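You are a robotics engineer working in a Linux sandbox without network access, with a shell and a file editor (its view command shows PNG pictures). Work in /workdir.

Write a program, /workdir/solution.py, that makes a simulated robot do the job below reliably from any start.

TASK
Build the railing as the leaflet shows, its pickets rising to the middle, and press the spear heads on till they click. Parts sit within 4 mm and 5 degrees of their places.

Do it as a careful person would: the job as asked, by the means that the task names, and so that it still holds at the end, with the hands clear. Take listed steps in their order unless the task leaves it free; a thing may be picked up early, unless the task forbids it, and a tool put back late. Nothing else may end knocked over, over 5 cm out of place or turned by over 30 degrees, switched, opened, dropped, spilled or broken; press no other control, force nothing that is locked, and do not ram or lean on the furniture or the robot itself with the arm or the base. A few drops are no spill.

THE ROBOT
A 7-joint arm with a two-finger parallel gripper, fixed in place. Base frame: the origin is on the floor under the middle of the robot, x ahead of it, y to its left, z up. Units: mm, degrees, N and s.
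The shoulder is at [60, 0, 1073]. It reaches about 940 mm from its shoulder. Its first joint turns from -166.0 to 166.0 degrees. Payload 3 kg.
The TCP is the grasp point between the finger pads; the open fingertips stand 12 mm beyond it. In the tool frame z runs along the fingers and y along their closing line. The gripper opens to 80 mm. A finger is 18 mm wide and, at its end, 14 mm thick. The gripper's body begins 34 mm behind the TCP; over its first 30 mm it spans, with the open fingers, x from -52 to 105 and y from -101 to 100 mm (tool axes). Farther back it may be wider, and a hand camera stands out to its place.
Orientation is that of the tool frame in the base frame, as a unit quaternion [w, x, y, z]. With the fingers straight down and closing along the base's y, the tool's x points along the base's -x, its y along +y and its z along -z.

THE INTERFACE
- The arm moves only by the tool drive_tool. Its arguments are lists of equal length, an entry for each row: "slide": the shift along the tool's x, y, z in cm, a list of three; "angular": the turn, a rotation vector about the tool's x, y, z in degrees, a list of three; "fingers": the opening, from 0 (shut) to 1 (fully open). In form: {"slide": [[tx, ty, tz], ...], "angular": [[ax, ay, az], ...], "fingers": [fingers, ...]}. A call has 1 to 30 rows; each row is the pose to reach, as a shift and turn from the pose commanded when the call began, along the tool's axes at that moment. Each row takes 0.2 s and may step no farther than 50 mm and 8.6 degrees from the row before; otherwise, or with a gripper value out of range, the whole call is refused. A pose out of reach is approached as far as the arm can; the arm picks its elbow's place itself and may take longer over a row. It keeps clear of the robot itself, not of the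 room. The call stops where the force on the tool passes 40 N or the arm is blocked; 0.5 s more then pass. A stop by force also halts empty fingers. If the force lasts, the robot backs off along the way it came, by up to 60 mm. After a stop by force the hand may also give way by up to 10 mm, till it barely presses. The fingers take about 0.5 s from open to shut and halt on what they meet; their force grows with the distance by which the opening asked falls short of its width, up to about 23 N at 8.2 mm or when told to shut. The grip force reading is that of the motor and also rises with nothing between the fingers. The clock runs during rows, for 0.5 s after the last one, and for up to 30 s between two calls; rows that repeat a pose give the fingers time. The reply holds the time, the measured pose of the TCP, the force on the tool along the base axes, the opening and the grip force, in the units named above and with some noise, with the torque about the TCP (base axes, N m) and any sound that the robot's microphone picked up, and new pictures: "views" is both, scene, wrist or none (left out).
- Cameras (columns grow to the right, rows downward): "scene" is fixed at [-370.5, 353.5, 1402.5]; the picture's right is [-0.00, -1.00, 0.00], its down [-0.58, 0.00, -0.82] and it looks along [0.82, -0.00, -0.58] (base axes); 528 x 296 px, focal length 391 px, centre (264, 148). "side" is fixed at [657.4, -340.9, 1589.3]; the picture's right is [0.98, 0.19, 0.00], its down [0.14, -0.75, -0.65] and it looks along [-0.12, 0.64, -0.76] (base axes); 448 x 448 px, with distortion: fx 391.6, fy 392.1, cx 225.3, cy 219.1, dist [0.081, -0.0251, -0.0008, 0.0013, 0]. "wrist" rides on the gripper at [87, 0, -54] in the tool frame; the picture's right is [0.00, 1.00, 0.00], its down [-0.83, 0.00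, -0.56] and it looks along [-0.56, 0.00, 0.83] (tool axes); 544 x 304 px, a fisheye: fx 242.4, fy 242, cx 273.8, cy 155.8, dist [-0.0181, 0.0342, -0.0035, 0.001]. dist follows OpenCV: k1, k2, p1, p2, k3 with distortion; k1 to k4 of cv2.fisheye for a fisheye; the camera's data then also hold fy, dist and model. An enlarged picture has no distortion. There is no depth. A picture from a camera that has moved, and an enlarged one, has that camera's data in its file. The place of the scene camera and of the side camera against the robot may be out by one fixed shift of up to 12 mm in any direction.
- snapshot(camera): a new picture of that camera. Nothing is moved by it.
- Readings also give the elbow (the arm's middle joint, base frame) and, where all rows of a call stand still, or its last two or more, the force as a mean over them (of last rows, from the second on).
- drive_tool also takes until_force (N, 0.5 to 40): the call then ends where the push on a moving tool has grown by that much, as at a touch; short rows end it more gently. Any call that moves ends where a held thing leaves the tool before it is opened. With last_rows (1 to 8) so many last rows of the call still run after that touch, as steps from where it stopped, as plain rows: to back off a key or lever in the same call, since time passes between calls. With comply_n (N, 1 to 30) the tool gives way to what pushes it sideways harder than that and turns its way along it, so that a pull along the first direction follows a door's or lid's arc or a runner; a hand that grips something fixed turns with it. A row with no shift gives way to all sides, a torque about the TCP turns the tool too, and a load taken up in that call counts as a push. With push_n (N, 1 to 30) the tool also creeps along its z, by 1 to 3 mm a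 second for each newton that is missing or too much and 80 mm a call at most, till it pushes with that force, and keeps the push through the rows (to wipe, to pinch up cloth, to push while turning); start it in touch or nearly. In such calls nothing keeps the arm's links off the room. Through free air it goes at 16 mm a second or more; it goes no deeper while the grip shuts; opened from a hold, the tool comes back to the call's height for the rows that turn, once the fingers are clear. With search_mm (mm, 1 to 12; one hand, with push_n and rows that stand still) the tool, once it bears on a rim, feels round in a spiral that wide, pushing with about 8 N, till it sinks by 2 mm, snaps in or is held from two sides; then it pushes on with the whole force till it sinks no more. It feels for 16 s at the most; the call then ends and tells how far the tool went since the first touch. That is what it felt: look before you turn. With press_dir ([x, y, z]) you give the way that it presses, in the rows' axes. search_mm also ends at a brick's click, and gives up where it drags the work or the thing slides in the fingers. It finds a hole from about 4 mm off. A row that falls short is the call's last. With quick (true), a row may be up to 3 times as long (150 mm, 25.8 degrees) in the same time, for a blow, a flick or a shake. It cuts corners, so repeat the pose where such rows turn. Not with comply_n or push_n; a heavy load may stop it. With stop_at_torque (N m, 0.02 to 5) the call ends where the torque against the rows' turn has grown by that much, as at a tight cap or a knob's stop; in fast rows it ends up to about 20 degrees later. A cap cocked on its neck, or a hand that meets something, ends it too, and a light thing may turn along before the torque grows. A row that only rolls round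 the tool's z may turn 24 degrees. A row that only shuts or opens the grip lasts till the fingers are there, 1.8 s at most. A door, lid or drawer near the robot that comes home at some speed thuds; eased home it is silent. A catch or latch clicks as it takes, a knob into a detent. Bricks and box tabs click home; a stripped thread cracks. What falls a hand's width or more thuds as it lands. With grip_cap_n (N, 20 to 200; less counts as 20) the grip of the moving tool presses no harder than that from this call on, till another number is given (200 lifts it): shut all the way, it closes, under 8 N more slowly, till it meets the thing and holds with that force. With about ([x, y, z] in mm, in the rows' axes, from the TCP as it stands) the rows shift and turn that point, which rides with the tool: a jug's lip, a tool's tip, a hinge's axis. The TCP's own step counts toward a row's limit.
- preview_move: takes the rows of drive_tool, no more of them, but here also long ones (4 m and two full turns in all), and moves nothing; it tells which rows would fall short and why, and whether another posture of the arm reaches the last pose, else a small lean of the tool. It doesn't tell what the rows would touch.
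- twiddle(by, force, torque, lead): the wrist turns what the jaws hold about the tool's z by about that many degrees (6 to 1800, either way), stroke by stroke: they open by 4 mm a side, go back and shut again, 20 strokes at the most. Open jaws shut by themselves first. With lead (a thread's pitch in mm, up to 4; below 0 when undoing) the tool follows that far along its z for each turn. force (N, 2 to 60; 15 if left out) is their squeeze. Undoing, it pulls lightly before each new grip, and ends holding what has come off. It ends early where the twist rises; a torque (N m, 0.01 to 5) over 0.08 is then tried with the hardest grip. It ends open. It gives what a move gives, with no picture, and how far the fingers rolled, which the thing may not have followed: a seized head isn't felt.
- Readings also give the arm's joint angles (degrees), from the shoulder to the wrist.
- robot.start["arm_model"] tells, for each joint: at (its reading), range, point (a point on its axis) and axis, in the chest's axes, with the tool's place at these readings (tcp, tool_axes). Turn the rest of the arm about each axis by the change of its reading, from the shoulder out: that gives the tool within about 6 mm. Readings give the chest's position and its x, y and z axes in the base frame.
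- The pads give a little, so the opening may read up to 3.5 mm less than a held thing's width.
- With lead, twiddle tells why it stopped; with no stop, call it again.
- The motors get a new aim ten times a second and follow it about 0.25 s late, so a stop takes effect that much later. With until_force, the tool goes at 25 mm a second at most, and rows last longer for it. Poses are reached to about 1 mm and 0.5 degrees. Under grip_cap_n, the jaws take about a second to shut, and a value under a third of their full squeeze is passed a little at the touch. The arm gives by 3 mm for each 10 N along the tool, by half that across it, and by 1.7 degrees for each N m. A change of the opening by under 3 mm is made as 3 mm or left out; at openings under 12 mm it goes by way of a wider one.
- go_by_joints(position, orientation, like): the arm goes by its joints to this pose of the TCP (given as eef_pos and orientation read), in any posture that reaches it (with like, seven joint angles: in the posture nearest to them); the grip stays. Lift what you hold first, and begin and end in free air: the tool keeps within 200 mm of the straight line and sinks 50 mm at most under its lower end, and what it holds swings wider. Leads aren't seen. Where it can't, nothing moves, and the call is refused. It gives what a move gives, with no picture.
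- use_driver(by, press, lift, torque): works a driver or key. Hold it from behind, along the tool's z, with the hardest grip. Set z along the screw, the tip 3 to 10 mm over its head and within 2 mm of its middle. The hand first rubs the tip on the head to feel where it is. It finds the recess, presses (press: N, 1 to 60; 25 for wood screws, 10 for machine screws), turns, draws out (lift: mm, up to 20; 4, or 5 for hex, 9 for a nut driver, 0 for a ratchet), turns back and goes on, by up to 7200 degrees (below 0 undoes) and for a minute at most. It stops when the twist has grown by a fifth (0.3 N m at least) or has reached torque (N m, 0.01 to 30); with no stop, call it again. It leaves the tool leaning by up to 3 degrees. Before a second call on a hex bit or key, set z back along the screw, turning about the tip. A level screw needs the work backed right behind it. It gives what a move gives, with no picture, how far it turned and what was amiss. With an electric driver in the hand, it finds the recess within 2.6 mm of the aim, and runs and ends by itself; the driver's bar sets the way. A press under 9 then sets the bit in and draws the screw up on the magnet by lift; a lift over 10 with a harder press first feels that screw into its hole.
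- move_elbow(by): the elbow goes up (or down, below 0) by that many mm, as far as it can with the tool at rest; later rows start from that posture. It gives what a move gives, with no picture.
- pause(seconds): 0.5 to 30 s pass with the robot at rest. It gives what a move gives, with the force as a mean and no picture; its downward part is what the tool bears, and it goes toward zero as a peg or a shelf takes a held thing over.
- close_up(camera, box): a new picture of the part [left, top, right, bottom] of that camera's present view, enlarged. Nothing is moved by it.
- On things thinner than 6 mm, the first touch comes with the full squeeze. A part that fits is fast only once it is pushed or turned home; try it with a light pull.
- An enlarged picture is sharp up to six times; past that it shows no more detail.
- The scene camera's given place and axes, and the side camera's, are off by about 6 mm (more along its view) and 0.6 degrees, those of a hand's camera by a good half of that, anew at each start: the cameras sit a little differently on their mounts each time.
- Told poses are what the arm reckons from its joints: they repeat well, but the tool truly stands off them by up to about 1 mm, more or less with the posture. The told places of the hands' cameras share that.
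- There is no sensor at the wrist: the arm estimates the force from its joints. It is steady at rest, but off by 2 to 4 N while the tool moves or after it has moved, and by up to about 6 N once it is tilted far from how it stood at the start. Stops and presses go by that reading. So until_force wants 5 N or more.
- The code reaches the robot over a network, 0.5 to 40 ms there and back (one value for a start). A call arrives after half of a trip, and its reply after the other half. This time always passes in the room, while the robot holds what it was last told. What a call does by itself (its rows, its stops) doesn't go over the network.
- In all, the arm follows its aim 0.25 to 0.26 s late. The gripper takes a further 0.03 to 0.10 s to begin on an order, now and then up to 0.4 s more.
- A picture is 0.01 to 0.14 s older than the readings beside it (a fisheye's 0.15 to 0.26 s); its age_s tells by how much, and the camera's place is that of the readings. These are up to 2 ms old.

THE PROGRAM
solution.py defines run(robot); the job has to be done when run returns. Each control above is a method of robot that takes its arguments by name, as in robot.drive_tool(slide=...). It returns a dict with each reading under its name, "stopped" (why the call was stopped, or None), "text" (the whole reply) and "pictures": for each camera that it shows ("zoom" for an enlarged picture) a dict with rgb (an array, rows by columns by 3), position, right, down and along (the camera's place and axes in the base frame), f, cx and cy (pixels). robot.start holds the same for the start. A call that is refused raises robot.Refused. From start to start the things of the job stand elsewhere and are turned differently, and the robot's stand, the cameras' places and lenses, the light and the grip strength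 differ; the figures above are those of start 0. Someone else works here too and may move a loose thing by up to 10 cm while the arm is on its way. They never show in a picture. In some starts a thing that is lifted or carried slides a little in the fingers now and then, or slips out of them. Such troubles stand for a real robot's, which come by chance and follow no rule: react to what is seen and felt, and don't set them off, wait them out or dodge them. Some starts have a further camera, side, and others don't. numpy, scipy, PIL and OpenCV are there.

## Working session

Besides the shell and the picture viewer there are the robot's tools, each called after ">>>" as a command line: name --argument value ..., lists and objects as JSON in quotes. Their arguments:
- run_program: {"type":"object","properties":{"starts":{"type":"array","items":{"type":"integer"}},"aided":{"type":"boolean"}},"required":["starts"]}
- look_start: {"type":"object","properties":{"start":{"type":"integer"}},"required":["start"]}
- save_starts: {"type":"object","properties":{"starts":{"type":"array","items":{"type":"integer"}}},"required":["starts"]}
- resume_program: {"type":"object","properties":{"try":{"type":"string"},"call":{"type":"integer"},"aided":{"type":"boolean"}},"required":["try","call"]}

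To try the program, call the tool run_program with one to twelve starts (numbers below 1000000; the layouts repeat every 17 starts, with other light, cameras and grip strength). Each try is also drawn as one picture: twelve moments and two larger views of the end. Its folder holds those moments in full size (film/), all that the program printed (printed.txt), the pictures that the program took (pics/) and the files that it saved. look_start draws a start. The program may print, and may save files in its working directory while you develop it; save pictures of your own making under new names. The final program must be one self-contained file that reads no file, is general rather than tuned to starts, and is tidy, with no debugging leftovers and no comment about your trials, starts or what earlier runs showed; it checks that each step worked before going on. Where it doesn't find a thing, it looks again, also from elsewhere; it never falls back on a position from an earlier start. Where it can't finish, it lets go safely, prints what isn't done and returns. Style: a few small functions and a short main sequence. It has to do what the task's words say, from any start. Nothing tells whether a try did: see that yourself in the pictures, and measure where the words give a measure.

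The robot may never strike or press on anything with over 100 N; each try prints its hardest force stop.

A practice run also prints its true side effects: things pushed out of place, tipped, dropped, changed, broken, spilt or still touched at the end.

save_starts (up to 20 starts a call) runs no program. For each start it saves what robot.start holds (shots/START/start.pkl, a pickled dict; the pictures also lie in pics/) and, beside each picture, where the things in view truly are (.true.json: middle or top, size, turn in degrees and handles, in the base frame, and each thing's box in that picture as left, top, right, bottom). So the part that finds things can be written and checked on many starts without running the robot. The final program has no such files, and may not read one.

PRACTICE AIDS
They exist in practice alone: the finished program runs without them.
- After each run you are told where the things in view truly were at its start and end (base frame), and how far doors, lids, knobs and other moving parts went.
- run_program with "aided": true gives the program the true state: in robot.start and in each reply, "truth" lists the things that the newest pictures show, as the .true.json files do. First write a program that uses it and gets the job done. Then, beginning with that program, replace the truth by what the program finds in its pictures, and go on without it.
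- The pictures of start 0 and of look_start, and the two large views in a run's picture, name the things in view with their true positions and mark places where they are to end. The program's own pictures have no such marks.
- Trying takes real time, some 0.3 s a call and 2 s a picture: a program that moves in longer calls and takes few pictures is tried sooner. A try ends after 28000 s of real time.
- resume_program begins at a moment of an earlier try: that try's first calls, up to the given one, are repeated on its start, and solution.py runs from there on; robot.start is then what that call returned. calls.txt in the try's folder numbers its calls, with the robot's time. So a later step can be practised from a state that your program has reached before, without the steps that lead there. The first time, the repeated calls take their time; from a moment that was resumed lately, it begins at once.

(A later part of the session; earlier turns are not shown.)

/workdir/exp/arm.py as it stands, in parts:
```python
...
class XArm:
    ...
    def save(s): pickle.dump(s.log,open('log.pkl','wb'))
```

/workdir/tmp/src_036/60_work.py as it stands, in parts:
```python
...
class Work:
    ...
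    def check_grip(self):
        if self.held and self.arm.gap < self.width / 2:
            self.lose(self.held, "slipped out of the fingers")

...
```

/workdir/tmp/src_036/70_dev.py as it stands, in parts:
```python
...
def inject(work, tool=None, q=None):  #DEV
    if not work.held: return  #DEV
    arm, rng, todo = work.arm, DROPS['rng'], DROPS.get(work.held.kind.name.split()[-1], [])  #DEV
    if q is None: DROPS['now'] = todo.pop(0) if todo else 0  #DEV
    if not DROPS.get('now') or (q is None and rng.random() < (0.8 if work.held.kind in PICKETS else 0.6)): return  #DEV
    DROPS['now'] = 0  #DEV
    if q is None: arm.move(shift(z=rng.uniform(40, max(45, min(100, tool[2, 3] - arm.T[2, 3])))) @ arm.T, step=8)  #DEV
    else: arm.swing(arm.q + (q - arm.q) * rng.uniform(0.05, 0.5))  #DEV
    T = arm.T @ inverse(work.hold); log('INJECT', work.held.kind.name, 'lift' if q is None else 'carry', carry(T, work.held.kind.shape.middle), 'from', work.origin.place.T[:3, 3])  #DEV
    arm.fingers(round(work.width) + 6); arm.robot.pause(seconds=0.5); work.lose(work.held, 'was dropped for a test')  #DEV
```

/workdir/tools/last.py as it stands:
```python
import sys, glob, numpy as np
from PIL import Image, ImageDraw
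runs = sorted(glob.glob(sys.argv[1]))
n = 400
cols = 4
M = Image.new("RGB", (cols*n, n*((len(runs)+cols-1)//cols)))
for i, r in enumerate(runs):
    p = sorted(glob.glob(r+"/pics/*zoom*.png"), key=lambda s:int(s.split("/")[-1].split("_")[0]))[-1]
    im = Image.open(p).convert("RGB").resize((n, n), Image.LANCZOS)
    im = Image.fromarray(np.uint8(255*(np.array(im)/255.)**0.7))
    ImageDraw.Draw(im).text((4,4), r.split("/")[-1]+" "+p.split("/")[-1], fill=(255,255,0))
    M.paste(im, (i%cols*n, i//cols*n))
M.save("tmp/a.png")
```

```bash
cd /workdir && export OMP_NUM_THREADS=1 OPENBLAS_NUM_THREADS=1 && cat > exp/c2.py <<'E'
import pickle,glob,sys,numpy as np
def states(run):
    f=open(run+'/pics.pkl','rb'); out=[]
    while True:
        try: p,*_=pickle.load(f)
        except EOFError: break
        out.append(p.get('state'))
    return out
w=lambda v,p:(v+p/2)%p-p/2
for run in sys.argv[1:]:
    S=states(run); prev=None
    b=[x for s in S if s.get('truth') for x in s['truth'] if x['name']=='bottom rail'][0]
    a=np.radians(b['yaw']); ex=np.array([np.cos(a),np.sin(a),0])
    for i,s in enumerate(S):
        if not s.get('truth'): continue
        cs=[x for x in s['truth'] if 'collar' in x['name']]
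        held=[(k,T) for k,T,h,p in s['things'] if h]
        line=' | '.join(f"{(np.array(x['centre'])-b['centre'])@ex:.0f},z{x['centre'][2]:.0f},y{w(x['yaw']-b['yaw'],90):.0f},t{x['tilt']}" for x in cs)
        if line!=prev: print(i,held[0][0] if held else '',line)
        prev=line
E
python exp/c2.py runs/036_start147 runs/036_start129 | head -80; grep -E "collar|pic " runs/036_start147/log.txt | grep -B1 collar | head -70
```

```text
0  241,z765,y-25,t0 | 230,z765,y-27,t0 | -19,z765,y34,t0
33 collar -129,z991,y0,t1 | 230,z765,y-27,t0 | -19,z765,y34,t0
34 collar -128,z959,y0,t1 | 230,z765,y-27,t0 | -19,z765,y34,t0
35  -128,z803,y-3,t0 | 230,z765,y-27,t0 | -19,z765,y34,t0
37 collar -128,z803,y-3,t0 | -1,z1031,y0,t0 | -19,z765,y34,t0
38 collar -128,z803,y-3,t0 | 1,z999,y-1,t0 | -19,z765,y34,t0
39  -128,z803,y-3,t0 | -0,z803,y-2,t0 | -19,z765,y34,t0
41 collar -128,z803,y-3,t0 | -0,z803,y-2,t0 | 127,z991,y1,t0
42 collar -128,z803,y-3,t0 | -0,z803,y-2,t0 | 128,z959,y3,t0
43  -128,z803,y-3,t0 | -0,z803,y-2,t0 | 128,z803,y2,t0
48  -127,z803,y6,t0 | 1,z803,y-1,t0 | 129,z803,y0,t0
59  -127,z803,y5,t0 | 1,z803,y-1,t0 | 129,z803,y0,t0
93  -127,z803,y5,t0 | -0,z803,y-1,t0 | 129,z803,y0,t0
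0  526,z765,y5,t0 | 295,z765,y-18,t0 | 436,z765,y-36,t0
48 collar 526,z765,y5,t0 | 295,z765,y-18,t0 | -127,z992,y0,t0
49 collar 526,z765,y5,t0 | 295,z765,y-18,t0 | -127,z957,y-4,t0
50  526,z765,y5,t0 | 295,z765,y-18,t0 | -128,z803,y0,t0
53  526,z765,y5,t0 | 293,z765,y-7,t0 | -128,z803,y0,t0
63 collar 526,z765,y5,t0 | 126,z992,y0,t0 | -128,z803,y0,t0
64 collar 526,z765,y5,t0 | 127,z959,y1,t0 | -128,z803,y0,t0
65  526,z765,y5,t0 | 129,z803,y0,t0 | -128,z803,y0,t0
67 collar -2,z1032,y0,t0 | 129,z803,y0,t0 | -128,z803,y0,t0
68 collar 0,z998,y1,t0 | 129,z803,y0,t0 | -128,z803,y0,t0
69  -0,z803,y3,t0 | 129,z803,y0,t0 | -128,z803,y0,t0
74  0,z803,y3,t0 | 128,z803,y2,t0 | -128,z803,y-3,t0
125  0,z803,y2,t0 | 128,z803,y2,t0 | -128,z803,y-3,t0
   pic 10 f 313.5
find collar 3 [0.82 0.81 0.84]
  found collar 0.84 True [433.76 744.26 765.78] 0.26 TRUE [0.8 0.3 0.8] tilt 0
  found collar 0.82 True [278.37 546.24 765.86] 0.26 TRUE [1.4 0.2 0.9] tilt 0
  found collar 0.81 True [189.33 625.99 765.61] 0.26 TRUE [ 1.3 -0.   0.6] tilt 0
--
   pic 31 f 594.8
transfer collar grip 7 0.37 2.52 tops 65 189.0 goal [128.   0.  63.]
   pic 32 f 1127.4
  locate collar 0.94 [-0.    0.2  -0.06 -0.   -0.03  3.09] TRUE [1.3 0.2 0.6] tilt 0
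   pic 33 f 690.9
  held collar 0.88 [ 0.55  0.11 -0.61 -0.06 -0.45 -0.04] TRUE [ 0.6  0.2 -0.3] tilt 1
   pic 34 f 694.1
  held collar 0.9 [-0.03  0.    0.02 -0.89 -0.04  1.2 ] TRUE [0.4 0.3 0. ] tilt 1
  lower collar low 107.89 rise 144.0
   pic 35 f 1168.1
  sits collar 0.84 [ 0.26 -0.95  0.63 -0.45 -0.85 -0.91] share 0.89 across 0.96 TRUE [1.3 0.2 0.2] tilt 0
transfer collar grip 4 0.18 2.03 tops 65 229.0 goal [ 0.  0. 63.]
   pic 36 f 1142.3
  locate collar 0.89 [ 0.1   0.22 -0.21 -0.    0.02 -0.16] TRUE [1.4 0.5 0.7] tilt 0
   pic 37 f 440.2
  held collar 0.83 [ 1.3   0.18 -1.59 -0.05 -0.37 -0.  ] TRUE [ 0.9  0.6 -0.5] tilt 0
   pic 38 f 475.7
  held collar 0.82 [ 0.04  0.1  -0.08  0.03 -0.03  1.49] TRUE [ 0.6  0.6 -0.3] tilt 0
  lower collar low 100.33 rise 184.0
   pic 39 f 1046.5
  sits collar 0.8 [-0.31 -0.49  0.51  0.07  0.03 -0.73] share 0.91 across 0.45 TRUE [0.4 0.4 0.5] tilt 0
transfer collar grip 73 0.44 1.33 tops 65 189.0 goal [-128.    0.   63.]
   pic 40 f 941.7
  locate collar 0.81 [-0.24  0.07 -0.32  0.01 -0.01  0.99] TRUE [0.6 0.4 0.5] tilt 0
   pic 41 f 322.2
  held collar 0.72 [ 0.49  0.01 -0.51 -1.05 -0.05 -2.81] TRUE [0.7 0.1 0.4] tilt 0
   pic 42 f 370.1
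  held collar 0.71 [-0.12 -0.01  0.1   0.53 -0.    1.41] TRUE [0.9 0.1 0.2] tilt 0
  lower collar low 60.54 rise 144.0
   pic 43 f 974.5
  sits collar 0.82 [-0.25  0.    0.28  0.08 -0.09  0.81] share 0.97 across 0.22 TRUE [0.8 0.1 0.4] tilt 0
   pic 44 f 671.6
  sits collar 0.81 [-0.05 -0.51 -0.33 -0.13 -0.17  0.51] share 0.86 across 0.27 TRUE [ 1.5 -0.3 -0.2] tilt 0
  sits collar 0.85 [ 0.39 -0.96 -0.32 -0.18 -0.38 -0.31] share 0.92 across 0.54 TRUE [ 1.4  0.4 -0.2] tilt 0
  sits collar 0.8 [ 0.72 -1.07  0.   -0.27 -0.68 -0.09] share 0.92 across 0.82 TRUE [2.  0.2 0.1] tilt 0
--
   pic 103 f 670.7
  sits collar 0.78 [-0.45  0.    0.08  0.3  -0.48 -0.03] share 0.93 across 0.44 TRUE [0.9 1.  0.1] tilt 0
  sits collar 0.78 [ 0.22 -0.04  0.04 -0.1  -0.15 -0.01] share 0.9 across 0.23 TRUE [ 0.4  1.4 -0. ] tilt 0
  sits collar 0.86 [ 0.22  0.52  0.5  -0.55  0.31  0.02] share 0.82 across 0.76 TRUE [1.  1.8 0.4] tilt 0
```

>>> run_program --starts '[139,140,141,142,143,144,145,146]'

```text
start 139: the program ran to its end; ended at 2345 s after 1165 calls; force stops 0; side effects: none; picture: runs/038_start139/film.png
truly, at the start (base frame, mm): bottom rail middle [398.0, 490.0, 759.0], turned -41.0 degrees; short picket middle [185.0, 744.0, 830.0], turned -43.0 degrees; medium picket middle [278.0, 659.0, 840.0], turned -43.0 degrees; long picket middle [155.0, 772.0, 850.0], turned -43.0 degrees; medium picket middle [216.0, 716.0, 840.0], turned -43.0 degrees; short picket middle [247.0, 687.0, 830.0], turned -43.0 degrees; cast collar middle [52.0, 687.0, 765.0], turned 111.0 degrees; cast collar middle [271.0, 777.0, 765.0], turned 71.0 degrees; cast collar middle [52.0, 573.0, 765.0], turned -142.0 degrees; channel rail middle [296.0, 428.0, 759.0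], turned -43.0 degrees; flat rail middle [258.0, 387.0, 756.0], turned -43.0 degrees; iron ring middle [620.0, 276.0, 774.0], turned -38.0 degrees; iron ring middle [655.0, 320.0, 774.0], turned -38.0 degrees; iron ring middle [686.0, 224.0, 774.0], turned -38.0 degrees; iron ring middle [721.0, 268.0, 774.0], turned -38.0 degrees; spear head middle [571.0, 540.0, 749.0], turned 146.0 degrees
truly, at the end (base frame, mm): bottom rail middle [398.0, 490.0, 759.0], turned -41.0 degrees; short picket middle [494.0, 407.0, 837.0], turned -130.0 degrees; medium picket middle [349.0, 533.0, 847.0], turned -41.0 degrees; long picket middle [397.0, 491.0, 857.0], turned 139.0 degrees; medium picket middle [446.0, 449.0, 847.0], turned -41.0 degrees; short picket middle [301.0, 575.0, 837.0], turned -131.0 degrees; cast collar middle [301.0, 575.0, 803.0], turned 49.0 degrees; cast collar middle [494.0, 407.0, 803.0], turned 52.0 degrees; cast collar middle [398.0, 490.0, 803.0], turned -132.0 degrees; channel rail middle [398.0, 491.0, 833.0], turned -41.0 degrees; flat rail middle [397.0, 492.0, 887.0], turned -41.0 degrees; iron ring middle [372.0, 512.0, 859.0], turned 139.0 degrees; iron ring middle [470.0, 429.0, 859.0], turned -41.0 degrees; iron ring middle [325.0, 556.0, 859.0], turned 139.0 degrees; iron ring middle [422.0, 470.0, 859.0], turned 139.0 degrees; spear head middle [301.0, 575.0, 931.0], turned 139.0 degrees
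Stopped because no spear head is in sight and within reach. Not done: spear head.

start 140: the program ran to its end; ended at 957 s after 580 calls; force stops 0; side effects: none; picture: runs/038_start140/film.png
truly, at the start (base frame, mm): bottom rail middle [385.0, 489.0, 759.0], turned -41.0 degrees; short picket middle [166.0, 741.0, 830.0], turned -24.0 degrees; medium picket middle [281.0, 689.0, 840.0], turned -24.0 degrees; long picket middle [128.0, 758.0, 850.0], turned -24.0 degrees; medium picket middle [204.0, 723.0, 840.0], turned -24.0 degrees; short picket middle [243.0, 706.0, 830.0], turned -24.0 degrees; cast collar middle [125.0, 540.0, 765.0], turned 43.0 degrees; cast collar middle [178.0, 581.0, 765.0], turned 170.0 degrees; cast collar middle [422.0, 658.0, 765.0], turned -36.0 degrees; channel rail middle [287.0, 389.0, 759.0], turned -40.0 degrees; flat rail middle [251.0, 346.0, 756.0], turned -40.0 degrees; iron ring middle [584.0, 236.0, 774.0], turned -10.0 degrees; iron ring middle [594.0, 291.0, 774.0], turned -10.0 degrees; iron ring middle [667.0, 222.0, 774.0], turned -10.0 degrees; iron ring middle [677.0, 277.0, 774.0], turned -10.0 degrees; spear head middle [696.0, 98.0, 749.0], turned 48.0 degrees
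truly, at the end (base frame, mm): bottom rail middle [385.0, 489.0, 759.0], turned -41.0 degrees; short picket middle [482.0, 404.0, 837.0], turned -131.0 degrees; medium picket middle [337.0, 531.0, 847.0], turned -41.0 degrees; long picket middle [385.0, 489.0, 857.0], turned -41.0 degrees; medium picket middle [433.0, 446.0, 847.0], turned -41.0 degrees; short picket middle [289.0, 573.0, 837.0], turned -132.0 degrees; cast collar middle [289.0, 573.0, 803.0], turned -42.0 degrees; cast collar middle [385.0, 489.0, 803.0], turned 139.0 degrees; cast collar middle [482.0, 404.0, 803.0], turned -41.0 degrees; channel rail middle [386.0, 489.0, 833.0], turned 139.0 degrees; flat rail middle [386.0, 488.0, 887.0], turned -41.0 degrees; iron ring middle [410.0, 468.0, 859.0], turned -41.0 degrees; iron ring middle [457.0, 425.0, 859.0], turned 139.0 degrees; iron ring middle [314.0, 552.0, 859.0], turned 140.0 degrees; iron ring middle [361.0, 510.0, 859.0], turned 139.0 degrees; spear head middle [289.0, 573.0, 931.0], turned 139.0 degrees

start 141: the program ran to its end; ended at 1102 s after 648 calls; force stops 0; side effects: none; picture: runs/038_start141/film.png
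truly, at the start (base frame, mm): bottom rail middle [534.0, 480.0, 759.0], turned 150.0 degrees; short picket middle [292.0, 726.0, 830.0], turned -45.0 degrees; medium picket middle [381.0, 637.0, 840.0], turned -45.0 degrees; long picket middle [262.0, 756.0, 850.0], turned -45.0 degrees; medium picket middle [322.0, 696.0, 840.0], turned -45.0 degrees; short picket middle [351.0, 667.0, 830.0], turned -45.0 degrees; cast collar middle [250.0, 446.0, 765.0], turned 2.0 degrees; cast collar middle [267.0, 604.0, 765.0], turned -79.0 degrees; cast collar middle [583.0, 723.0, 765.0], turned -163.0 degrees; channel rail middle [458.0, 344.0, 759.0], turned -42.0 degrees; flat rail middle [421.0, 302.0, 756.0], turned -42.0 degrees; iron ring middle [763.0, 262.0, 774.0], turned -78.0 degrees; iron ring middle [818.0, 274.0, 774.0], turned -78.0 degrees; iron ring middle [781.0, 180.0, 774.0], turned -78.0 degrees; iron ring middle [836.0, 192.0, 774.0], turned -78.0 degrees; spear head middle [590.0, 171.0, 749.0], turned 121.0 degrees
truly, at the end (base frame, mm): bottom rail middle [534.0, 480.0, 759.0], turned 150.0 degrees; short picket middle [424.0, 543.0, 837.0], turned 61.0 degrees; medium picket middle [590.0, 449.0, 847.0], turned 60.0 degrees; long picket middle [535.0, 480.0, 857.0], turned -120.0 degrees; medium picket middle [479.0, 512.0, 847.0], turned 60.0 degrees; short picket middle [646.0, 417.0, 837.0], turned -120.0 degrees; cast collar middle [424.0, 543.0, 803.0], turned -28.0 degrees; cast collar middle [535.0, 480.0, 803.0], turned 148.0 degrees; cast collar middle [646.0, 417.0, 803.0], turned -30.0 degrees; channel rail middle [535.0, 481.0, 833.0], turned 150.0 degrees; flat rail middle [536.0, 480.0, 887.0], turned -30.0 degrees; iron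 ring middle [563.0, 465.0, 859.0], turned 150.0 degrees; iron ring middle [453.0, 528.0, 859.0], turned -31.0 degrees; iron ring middle [620.0, 433.0, 859.0], turned -30.0 degrees; iron ring middle [509.0, 496.0, 859.0], turned -30.0 degrees; spear head middle [647.0, 416.0, 931.0], turned -119.0 degrees

start 142: the program ran to its end; ended at 1248 s after 694 calls; force stops 0; side effects: none; picture: runs/038_start142/film.png
truly, at the start (base frame, mm): bottom rail middle [466.0, 570.0, 759.0], turned 47.0 degrees; short picket middle [339.0, 789.0, 830.0], turned -68.0 degrees; medium picket middle [386.0, 672.0, 840.0], turned -68.0 degrees; long picket middle [324.0, 828.0, 850.0], turned -68.0 degrees; medium picket middle [355.0, 750.0, 840.0], turned -68.0 degrees; short picket middle [371.0, 711.0, 830.0], turned -68.0 degrees; cast collar middle [242.0, 669.0, 765.0], turned 129.0 degrees; cast collar middle [225.0, 490.0, 765.0], turned 4.0 degrees; cast collar middle [130.0, 515.0, 765.0], turned -95.0 degrees; channel rail middle [374.0, 352.0, 759.0], turned -51.0 degrees; flat rail middle [330.0, 317.0, 756.0], turned -51.0 degrees; iron ring middle [622.0, 198.0, 774.0], turned -55.0 degrees; iron ring middle [667.0, 230.0, 774.0], turned -55.0 degrees; iron ring middle [670.0, 129.0, 774.0], turned -55.0 degrees; iron ring middle [715.0, 161.0, 774.0], turned -55.0 degrees; spear head middle [653.0, 340.0, 749.0], turned 22.0 degrees
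truly, at the end (base frame, mm): bottom rail middle [466.0, 570.0, 759.0], turned 47.0 degrees; short picket middle [379.0, 477.0, 837.0], turned -43.0 degrees; medium picket middle [510.0, 617.0, 847.0], turned -43.0 degrees; long picket middle [466.0, 570.0, 857.0], turned -133.0 degrees; medium picket middle [422.0, 524.0, 847.0], turned -133.0 degrees; short picket middle [553.0, 664.0, 837.0], turned -132.0 degrees; cast collar middle [553.0, 664.0, 803.0], turned 50.0 degrees; cast collar middle [379.0, 477.0, 803.0], turned 47.0 degrees; cast collar middle [466.0, 570.0, 803.0], turned 137.0 degrees; channel rail middle [466.0, 571.0, 833.0], turned -133.0 degrees; flat rail middle [466.0, 570.0, 887.0], turned -133.0 degrees; iron ring middle [401.0, 501.0, 859.0], turned -133.0 degrees; iron ring middle [531.0, 642.0, 859.0], turned 48.0 degrees; iron ring middle [444.0, 547.0, 859.0], turned 47.0 degrees; iron ring middle [487.0, 594.0, 859.0], turned -133.0 degrees; spear head middle [466.0, 570.0, 971.0], turned -43.0 degrees

start 143: the program ran to its end; ended at 1204 s after 695 calls; force stops 0; side effects: none; picture: runs/038_start143/film.png
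truly, at the start (base frame, mm): bottom rail middle [518.0, 454.0, 759.0], turned 138.0 degrees; short picket middle [279.0, 749.0, 830.0], turned -81.0 degrees; medium picket middle [299.0, 624.0, 840.0], turned -81.0 degrees; long picket middle [272.0, 790.0, 850.0], turned -81.0 degrees; medium picket middle [286.0, 707.0, 840.0], turned -81.0 degrees; short picket middle [293.0, 666.0, 830.0], turned -81.0 degrees; cast collar middle [132.0, 559.0, 765.0], turned 8.0 degrees; cast collar middle [59.0, 640.0, 765.0], turned 20.0 degrees; cast collar middle [347.0, 452.0, 765.0], turned -150.0 degrees; channel rail middle [320.0, 319.0, 759.0], turned -41.0 degrees; flat rail middle [283.0, 277.0, 756.0], turned -41.0 degrees; iron ring middle [661.0, 257.0, 774.0], turned -43.0 degrees; iron ring middle [699.0, 298.0, 774.0], turned -43.0 degrees; iron ring middle [722.0, 200.0, 774.0], turned -43.0 degrees; iron ring middle [761.0, 241.0, 774.0], turned -43.0 degrees; spear head middle [427.0, 135.0, 749.0], turned -73.0 degrees
truly, at the end (base frame, mm): bottom rail middle [518.0, 454.0, 759.0], turned 138.0 degrees; short picket middle [424.0, 540.0, 837.0], turned 47.0 degrees; medium picket middle [565.0, 410.0, 847.0], turned -42.0 degrees; long picket middle [518.0, 454.0, 857.0], turned -43.0 degrees; medium picket middle [471.0, 497.0, 847.0], turned -42.0 degrees; short picket middle [612.0, 367.0, 837.0], turned -133.0 degrees; cast collar middle [424.0, 540.0, 803.0], turned -43.0 degrees; cast collar middle [612.0, 368.0, 803.0], turned -43.0 degrees; cast collar middle [518.0, 454.0, 803.0], turned -43.0 degrees; channel rail middle [518.0, 454.0, 833.0], turned -43.0 degrees; flat rail middle [518.0, 453.0, 887.0], turned -43.0 degrees; iron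 ring middle [447.0, 519.0, 859.0], turned -43.0 degrees; iron ring middle [541.0, 432.0, 859.0], turned -42.0 degrees; iron ring middle [588.0, 390.0, 859.0], turned 138.0 degrees; iron ring middle [494.0, 477.0, 859.0], turned 139.0 degrees; spear head middle [565.0, 411.0, 951.0], turned -132.0 degrees

start 144: the program ran to its end; ended at 962 s after 554 calls; force stops 0; side effects: none; picture: runs/038_start144/film.png
truly, at the start (base frame, mm): bottom rail middle [386.0, 490.0, 759.0], turned -49.0 degrees; short picket middle [229.0, 838.0, 830.0], turned -45.0 degrees; medium picket middle [318.0, 749.0, 840.0], turned -45.0 degrees; long picket middle [199.0, 868.0, 850.0], turned -45.0 degrees; medium picket middle [258.0, 808.0, 840.0], turned -45.0 degrees; short picket middle [288.0, 779.0, 830.0], turned -45.0 degrees; cast collar middle [156.0, 779.0, 765.0], turned 95.0 degrees; cast collar middle [207.0, 644.0, 765.0], turned -54.0 degrees; cast collar middle [70.0, 562.0, 765.0], turned 148.0 degrees; channel rail middle [237.0, 461.0, 759.0], turned -46.0 degrees; flat rail middle [196.0, 422.0, 756.0], turned -46.0 degrees; iron ring middle [604.0, 395.0, 774.0], turned -67.0 degrees; iron ring middle [656.0, 417.0, 774.0], turned -67.0 degrees; iron ring middle [637.0, 318.0, 774.0], turned -67.0 degrees; iron ring middle [688.0, 339.0, 774.0], turned -67.0 degrees; spear head middle [477.0, 265.0, 749.0], turned 21.0 degrees
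truly, at the end (base frame, mm): bottom rail middle [386.0, 490.0, 759.0], turned -49.0 degrees; short picket middle [471.0, 394.0, 837.0], turned 41.0 degrees; medium picket middle [345.0, 538.0, 847.0], turned 41.0 degrees; long picket middle [387.0, 489.0, 857.0], turned 41.0 degrees; medium picket middle [429.0, 442.0, 847.0], turned 41.0 degrees; short picket middle [302.0, 586.0, 837.0], turned -49.0 degrees; cast collar middle [471.0, 394.0, 803.0], turned -139.0 degrees; cast collar middle [387.0, 490.0, 803.0], turned -49.0 degrees; cast collar middle [302.0, 586.0, 803.0], turned 41.0 degrees; channel rail middle [387.0, 490.0, 833.0], turned 131.0 degrees; flat rail middle [388.0, 489.0, 887.0], turned -49.0 degrees; iron ring middle [408.0, 466.0, 859.0], turned 131.0 degrees; iron ring middle [450.0, 418.0, 859.0], turned 132.0 degrees; iron ring middle [322.0, 563.0, 859.0], turned -49.0 degrees; iron ring middle [367.0, 514.0, 859.0], turned 132.0 degrees; spear head middle [471.0, 393.0, 931.0], turned -49.0 degrees

start 145: the program ran to its end; ended at 911 s after 532 calls; force stops 0; side effects: none; picture: runs/038_start145/film.png
truly, at the start (base frame, mm): bottom rail middle [582.0, 165.0, 759.0], turned -88.0 degrees; short picket middle [615.0, 604.0, 830.0], turned -111.0 degrees; medium picket middle [570.0, 486.0, 840.0], turned -111.0 degrees; long picket middle [629.0, 643.0, 850.0], turned -111.0 degrees; medium picket middle [600.0, 565.0, 840.0], turned -111.0 degrees; short picket middle [585.0, 526.0, 830.0], turned -111.0 degrees; cast collar middle [387.0, 520.0, 765.0], turned -6.0 degrees; cast collar middle [375.0, 423.0, 765.0], turned 40.0 degrees; cast collar middle [732.0, 250.0, 765.0], turned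 -148.0 degrees; channel rail middle [461.0, 208.0, 759.0], turned -93.0 degrees; flat rail middle [405.0, 211.0, 756.0], turned -93.0 degrees; iron ring middle [597.0, -61.0, 774.0], turned -87.0 degrees; iron ring middle [653.0, -58.0, 774.0], turned -87.0 degrees; iron ring middle [602.0, -145.0, 774.0], turned -87.0 degrees; iron ring middle [658.0, -142.0, 774.0], turned -87.0 degrees; spear head middle [715.0, 0.0, 749.0], turned 111.0 degrees
truly, at the end (base frame, mm): bottom rail middle [582.0, 165.0, 759.0], turned -88.0 degrees; short picket middle [588.0, 37.0, 837.0], turned -87.0 degrees; medium picket middle [580.0, 229.0, 847.0], turned -88.0 degrees; long picket middle [582.0, 165.0, 857.0], turned -88.0 degrees; medium picket middle [586.0, 101.0, 847.0], turned -88.0 degrees; short picket middle [577.0, 292.0, 837.0], turned -88.0 degrees; cast collar middle [577.0, 293.0, 803.0], turned 3.0 degrees; cast collar middle [583.0, 164.0, 803.0], turned 2.0 degrees; cast collar middle [588.0, 37.0, 803.0], turned -88.0 degrees; channel rail middle [583.0, 165.0, 833.0], turned -88.0 degrees; flat rail middle [583.0, 164.0, 887.0], turned -87.0 degrees; iron ring middle [585.0, 134.0, 859.0], turned -88.0 degrees; iron ring middle [588.0, 69.0, 859.0], turned 93.0 degrees; iron ring middle [579.0, 262.0, 859.0], turned 92.0 degrees; iron ring middle [581.0, 197.0, 859.0], turned 94.0 degrees; spear head middle [585.0, 101.0, 951.0], turned 3.0 degrees

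start 146: the program ran to its end; ended at 1466 s after 779 calls; force stops 0; side effects: none; picture: runs/038_start146/film.png
truly, at the start (base frame, mm): bottom rail middle [731.0, 43.0, 759.0], turned 95.0 degrees; short picket middle [750.0, 420.0, 830.0], turned -77.0 degrees; medium picket middle [778.0, 297.0, 840.0], turned -77.0 degrees; long picket middle [740.0, 461.0, 850.0], turned -77.0 degrees; medium picket middle [759.0, 379.0, 840.0], turned -77.0 degrees; short picket middle [769.0, 338.0, 830.0], turned -77.0 degrees; cast collar middle [582.0, 558.0, 765.0], turned -80.0 degrees; cast collar middle [644.0, 332.0, 765.0], turned -103.0 degrees; cast collar middle [574.0, 467.0, 765.0], turned 149.0 degrees; channel rail middle [532.0, 148.0, 759.0], turned -92.0 degrees; flat rail middle [476.0, 150.0, 756.0], turned -92.0 degrees; iron ring middle [689.0, -197.0, 774.0], turned -107.0 degrees; iron ring middle [743.0, -213.0, 774.0], turned -107.0 degrees; iron ring middle [665.0, -278.0, 774.0], turned -107.0 degrees; iron ring middle [719.0, -294.0, 774.0], turned -107.0 degrees; spear head middle [595.0, -4.0, 749.0], turned -30.0 degrees
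truly, at the end (base frame, mm): bottom rail middle [731.0, 43.0, 759.0], turned 95.0 degrees; short picket middle [719.0, 170.0, 837.0], turned 5.0 degrees; medium picket middle [737.0, -21.0, 847.0], turned -85.0 degrees; long picket middle [731.0, 43.0, 857.0], turned 5.0 degrees; medium picket middle [725.0, 106.0, 847.0], turned -85.0 degrees; short picket middle [742.0, -85.0, 837.0], turned -175.0 degrees; cast collar middle [731.0, 43.0, 803.0], turned -84.0 degrees; cast collar middle [720.0, 171.0, 803.0], turned -175.0 degrees; cast collar middle [742.0, -85.0, 803.0], turned 94.0 degrees; channel rail middle [731.0, 43.0, 833.0], turned -85.0 degrees; flat rail middle [731.0, 42.0, 887.0], turned -85.0 degrees; iron ring middle [729.0, 73.0, 859.0], turned -85.0 degrees; iron ring middle [735.0, 9.0, 859.0], turned 95.0 degrees; iron ring middle [740.0, -54.0, 859.0], turned -85.0 degrees; iron ring middle [723.0, 139.0, 859.0], turned -84.0 degrees; spear head middle [737.0, -22.0, 951.0], turned -174.0 degrees
```

```bash
cd /workdir; for d in runs/038_start*; do echo "== $d $(cat $d/printed.txt)"; done; rm -f tmp/a.png; python tools/last.py 'runs/038_start*'
```

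```text
== runs/038_start139 Stopped because no spear head is in sight and within reach. Not done: spear head.
== runs/038_start140 
== runs/038_start141 
== runs/038_start142 
== runs/038_start143 
== runs/038_start144 
== runs/038_start145 
== runs/038_start146 
```

View /workdir/tmp/a.png

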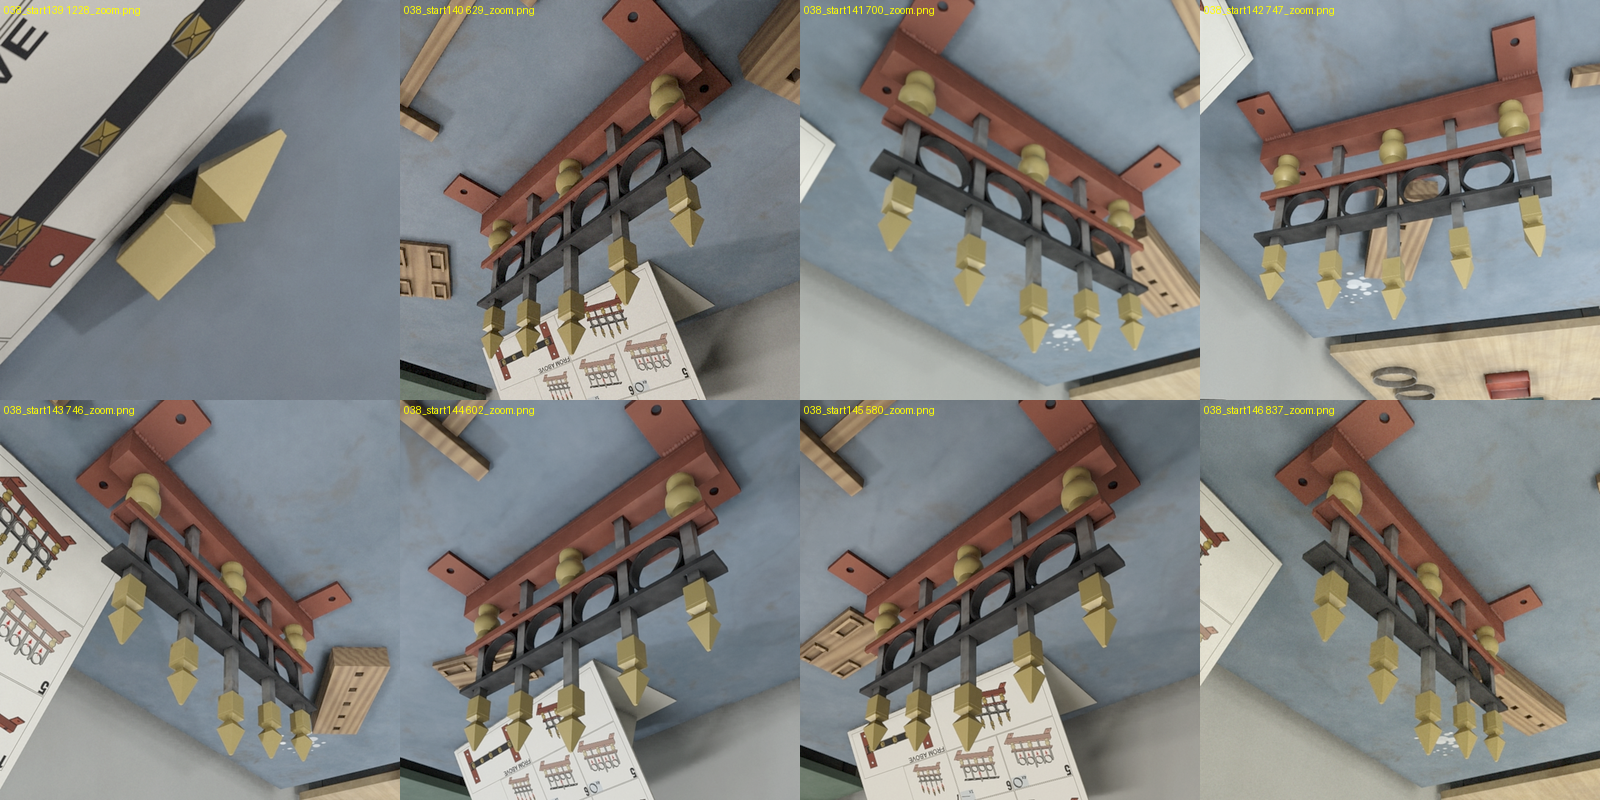

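View /workdir/runs/038_start139/film.png

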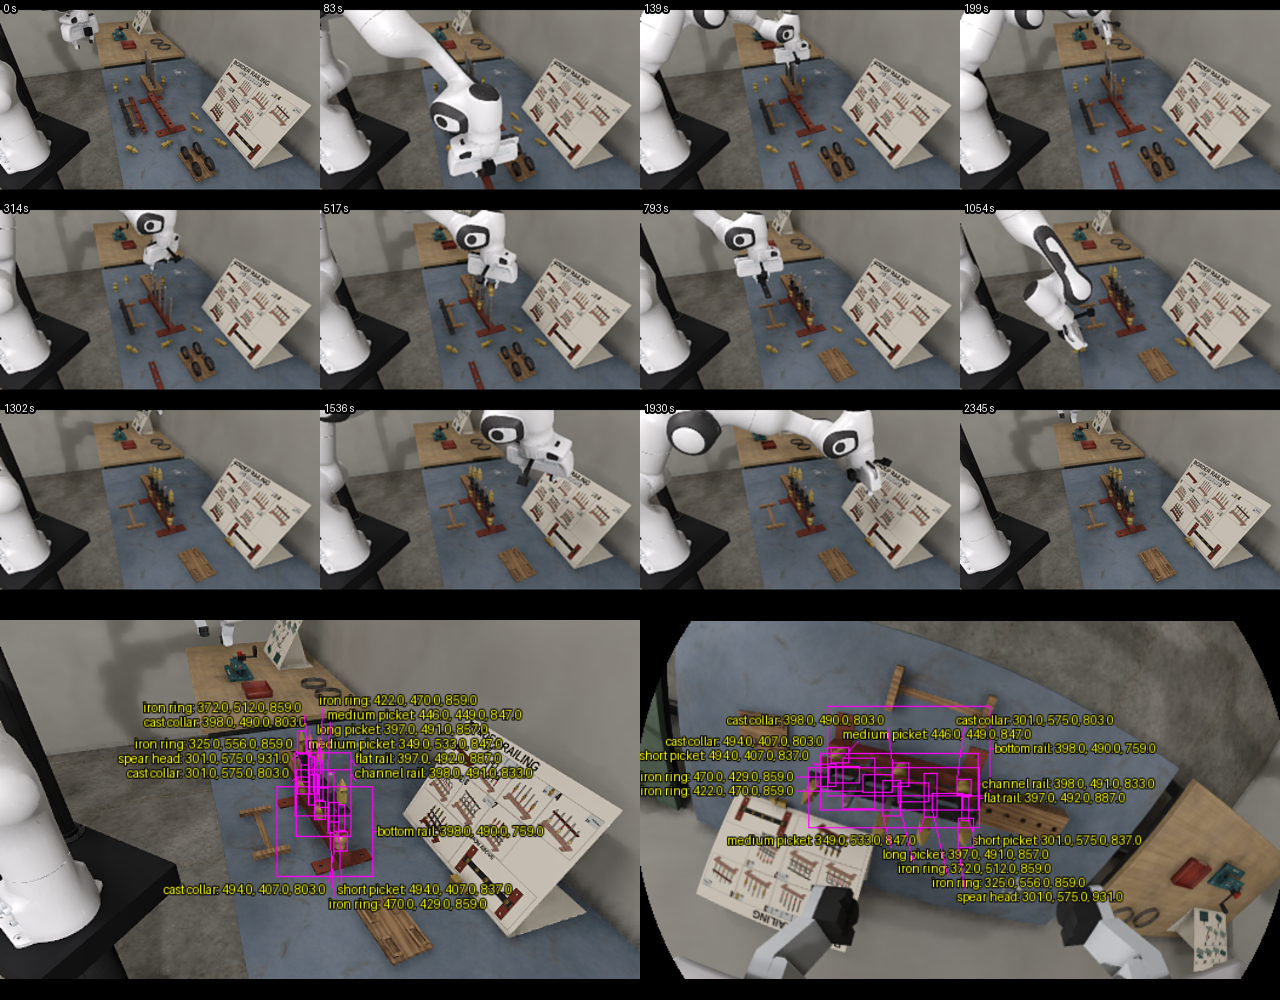

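```bash
cd /workdir && export OMP_NUM_THREADS=1 OPENBLAS_NUM_THREADS=1 && cat > tools/sheet.py <<'E'
import sys, glob, numpy as np
from PIL import Image, ImageDraw
run=sys.argv[1]; a,b=int(sys.argv[2]),int(sys.argv[3]); n=int(sys.argv[4]) if len(sys.argv)>4 else 200
ps=sorted(glob.glob(run+"/pics/*zoom*.png"), key=lambda s:int(s.split("/")[-1].split("_")[0]))
print(len(ps)); ps=list(enumerate(ps))[a:b]
cols=1600//n
M = Image.new("RGB", (cols*n, n*((len(ps)+cols-1)//cols)))
for i,(k,p) in enumerate(ps):
    im = Image.open(p).convert("RGB").resize((n, n), Image.LANCZOS)
    im = Image.fromarray(np.uint8(255*(np.array(im)/255.)**0.7))
    ImageDraw.Draw(im).text((4,4), f"{k} "+p.split("/")[-1][:-9], fill=(255,255,0))
    M.paste(im, (i%cols*n, i//cols*n))
M.save("tmp/a.png")
E
rm -f tmp/a.png; python tools/sheet.py runs/038_start139 108 156 200
```

```text
281
```

View /workdir/tmp/a.png

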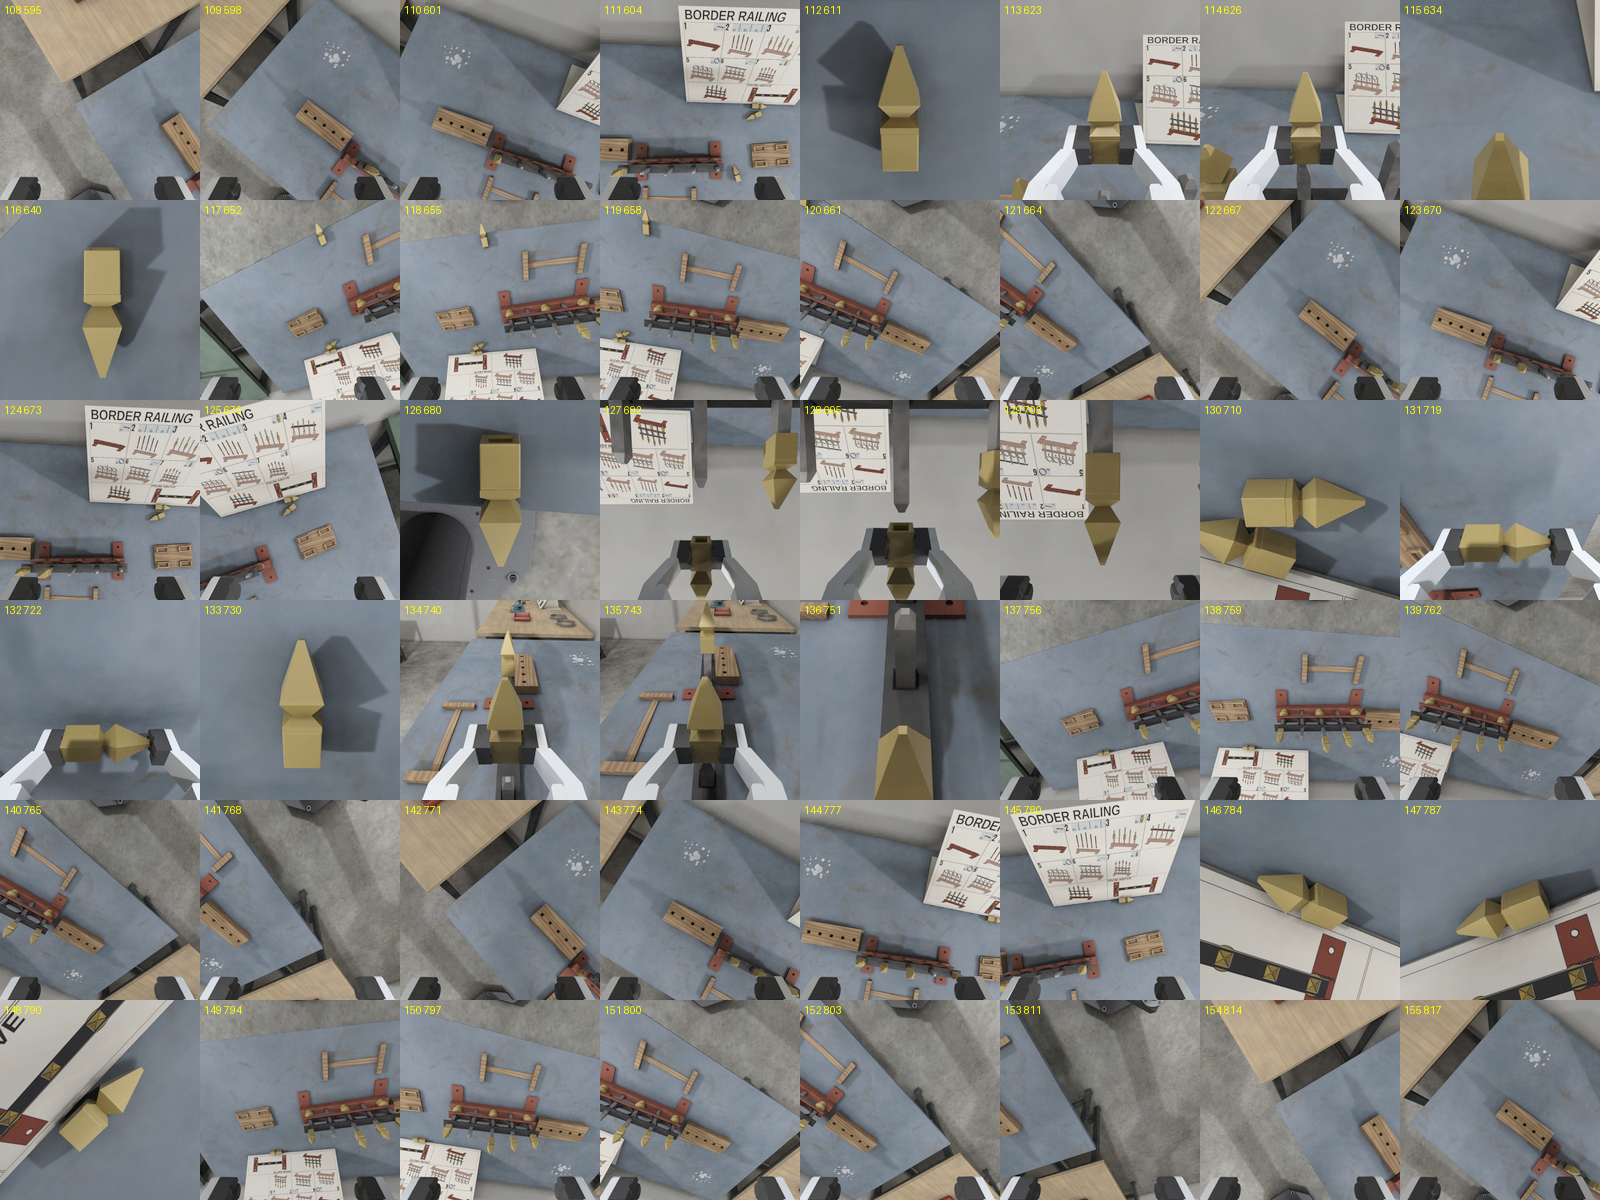

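```bash
cd /workdir && for d in runs/0[23]*_start*; do [ -f $d/log.txt ] && { t=$(grep TROUBLE $d/log.txt | sed 's/TROUBLE //; s/ slipped out of the fingers/ SLIP/; s/was dropped for a test/TEST/; s/^a //' | uniq -c | awk '{$1=($1>1?$1"x":"");print}' | tr '\n' ';'); echo "${d#runs/}: $t | $(cut -c1-80 $d/printed.txt | head -1)"; }; done | cut -c1-420
```

```text
020_start78:  long picket SLIP; | 
020_start79:  short picket SLIP; flat rail SLIP; spear head is held so that it cannot be put in its place; | 
020_start81:  | 
020_start82: 4x spear head could not be reached by the fingers; | 
020_start89:  medium picket SLIP; spear head has shifted in the fingers; | 
020_start90:  collar SLIP; | 
020_start91:  | 
020_start97:  | 
022_start55:  medium picket TEST; collar TEST; channel rail TEST;3x no channel rail is in sight and within reach; | Stopped because no channel rail is in sight and within reach. Not done: channel 
022_start62:  medium picket TEST; collar TEST; spear head SLIP;4x no spear head is in sight and within reach; | Stopped because no spear head is in sight and within reach. Not done: spear head
022_start63:  medium picket TEST; channel rail TEST; ring TEST; | 
022_start73:  short picket TEST; ring TEST;4x there is no free way for the arm; | Stopped because there is no free way for the arm. Not done: ring, flat rail, spe
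022_start75: 2x collar SLIP;3x no collar is in sight and within reach; | Stopped because no collar is in sight and within reach. Not done: collar, channe
022_start83:  short picket TEST; collar TEST; ring TEST; spear head TEST; | 
022_start84:  short picket TEST; collar TEST; ring TEST; ring is not where it was; ring has shifted in the fingers; spear head TEST; spear head SLIP; | 
022_start99:  short picket TEST;3x no short picket is in sight and within reach; | Stopped because no short picket is in sight and within reach. Not done: short pi
023_start62:  | spear head 0.7 True 
023_start84:  | spear head 0.7 True TRUE [ 0.5  0.2 -0.6] tilt 89
024_start100:  | 
024_start101:  spear head SLIP; | 
024_start102:  | 
024_start103:  | 
024_start104:  | 
024_start105:  collar SLIP; | Not confirmed: a ring was not seen in its place at the end.
024_start106:  | 
024_start107:  | 
026_start101:  | RES 96 vert False drop 11.1 before -2.14 after -2.12 rim -0.2 side 1 F [ 0.6  2.
027_start105:  | RES 96 vert False drop 10.5 before -1.43 after -1.35 rim -0.2 side 1 F [ 0.5  0.
028_start103:  | RES -96 vert False drop 12.5 before 0.84 after 1.34 rim -0.2 side 1 F [1.4 0.1 2
029_start105:  | Traceback (most recent call last):
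030_start103:  | RES -96 vert False drop 33.0 before -2.00 after -2.00 rim -0.4 side 1 F [0.2 1.1
031_start101:  | RES 96 vert False drop 31.8 before 1.23 after 1.13 rim -0.4 side 1 F [ 0.4  1.2 
032_start0:  | 0 rows  err0 [0.  0.8 0.2] steps [0. 0. 0. 0. 0. 0. 0.] end [0.  0.8 0.2]
033_start108:  ring does not sit in its place; spear head is not where it was; | 
033_start109:  ring does not sit in its place; no ring is in sight and within reach; ring is not where it was; no ring is in sight and within reach; ring is not where it was; | Stopped because a ring is not where it was. Not done: ring, flat rail, spear hea
033_start110:  ring does not sit in its place; | 
033_start111: 4x no long picket is in sight and within reach; | Stopped because no long picket is in sight and within reach. Not done: long pick
033_start112:  ring does not sit in its place; spear head is not where it was; | 
033_start113: 2x ring does not sit in its place; | 
033_start114:  ring does not sit in its place;2x spear head SLIP; | 
033_start115:  ring does not sit in its place; | 
035_start116:  medium picket SLIP; spear head is not where it was; spear head does not go into its place; | 
035_start117:  | 
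035_start118:  | 
035_start119:  | 
035_start120:  collar SLIP; ring does not sit in its place;3x no ring is in sight and within reach; | Stopped because no ring is in sight and within reach. Not done: ring, flat rail,
035_start121:  collar is held so that it cannot be put in its place;3x collar SLIP;3x ring SLIP; spear head is not where it was; | 
035_start128:  | 
035_start130:  | 
036_start122:  | 
036_start123:  spear head is not where it was; spear head is held so that it cannot be put in its place; | 
036_start124:  | 
036_start125:  collar SLIP; | 
036_start126:  | 
036_start127:  | 
036_start129:  short picket SLIP; collar SLIP; | 
036_start147:  | 
```

```bash
cd /workdir && export OMP_NUM_THREADS=1 OPENBLAS_NUM_THREADS=1 && rm -f tmp/a.png; python tools/sheet.py runs/038_start139 76 108 200
```

```text
281
```

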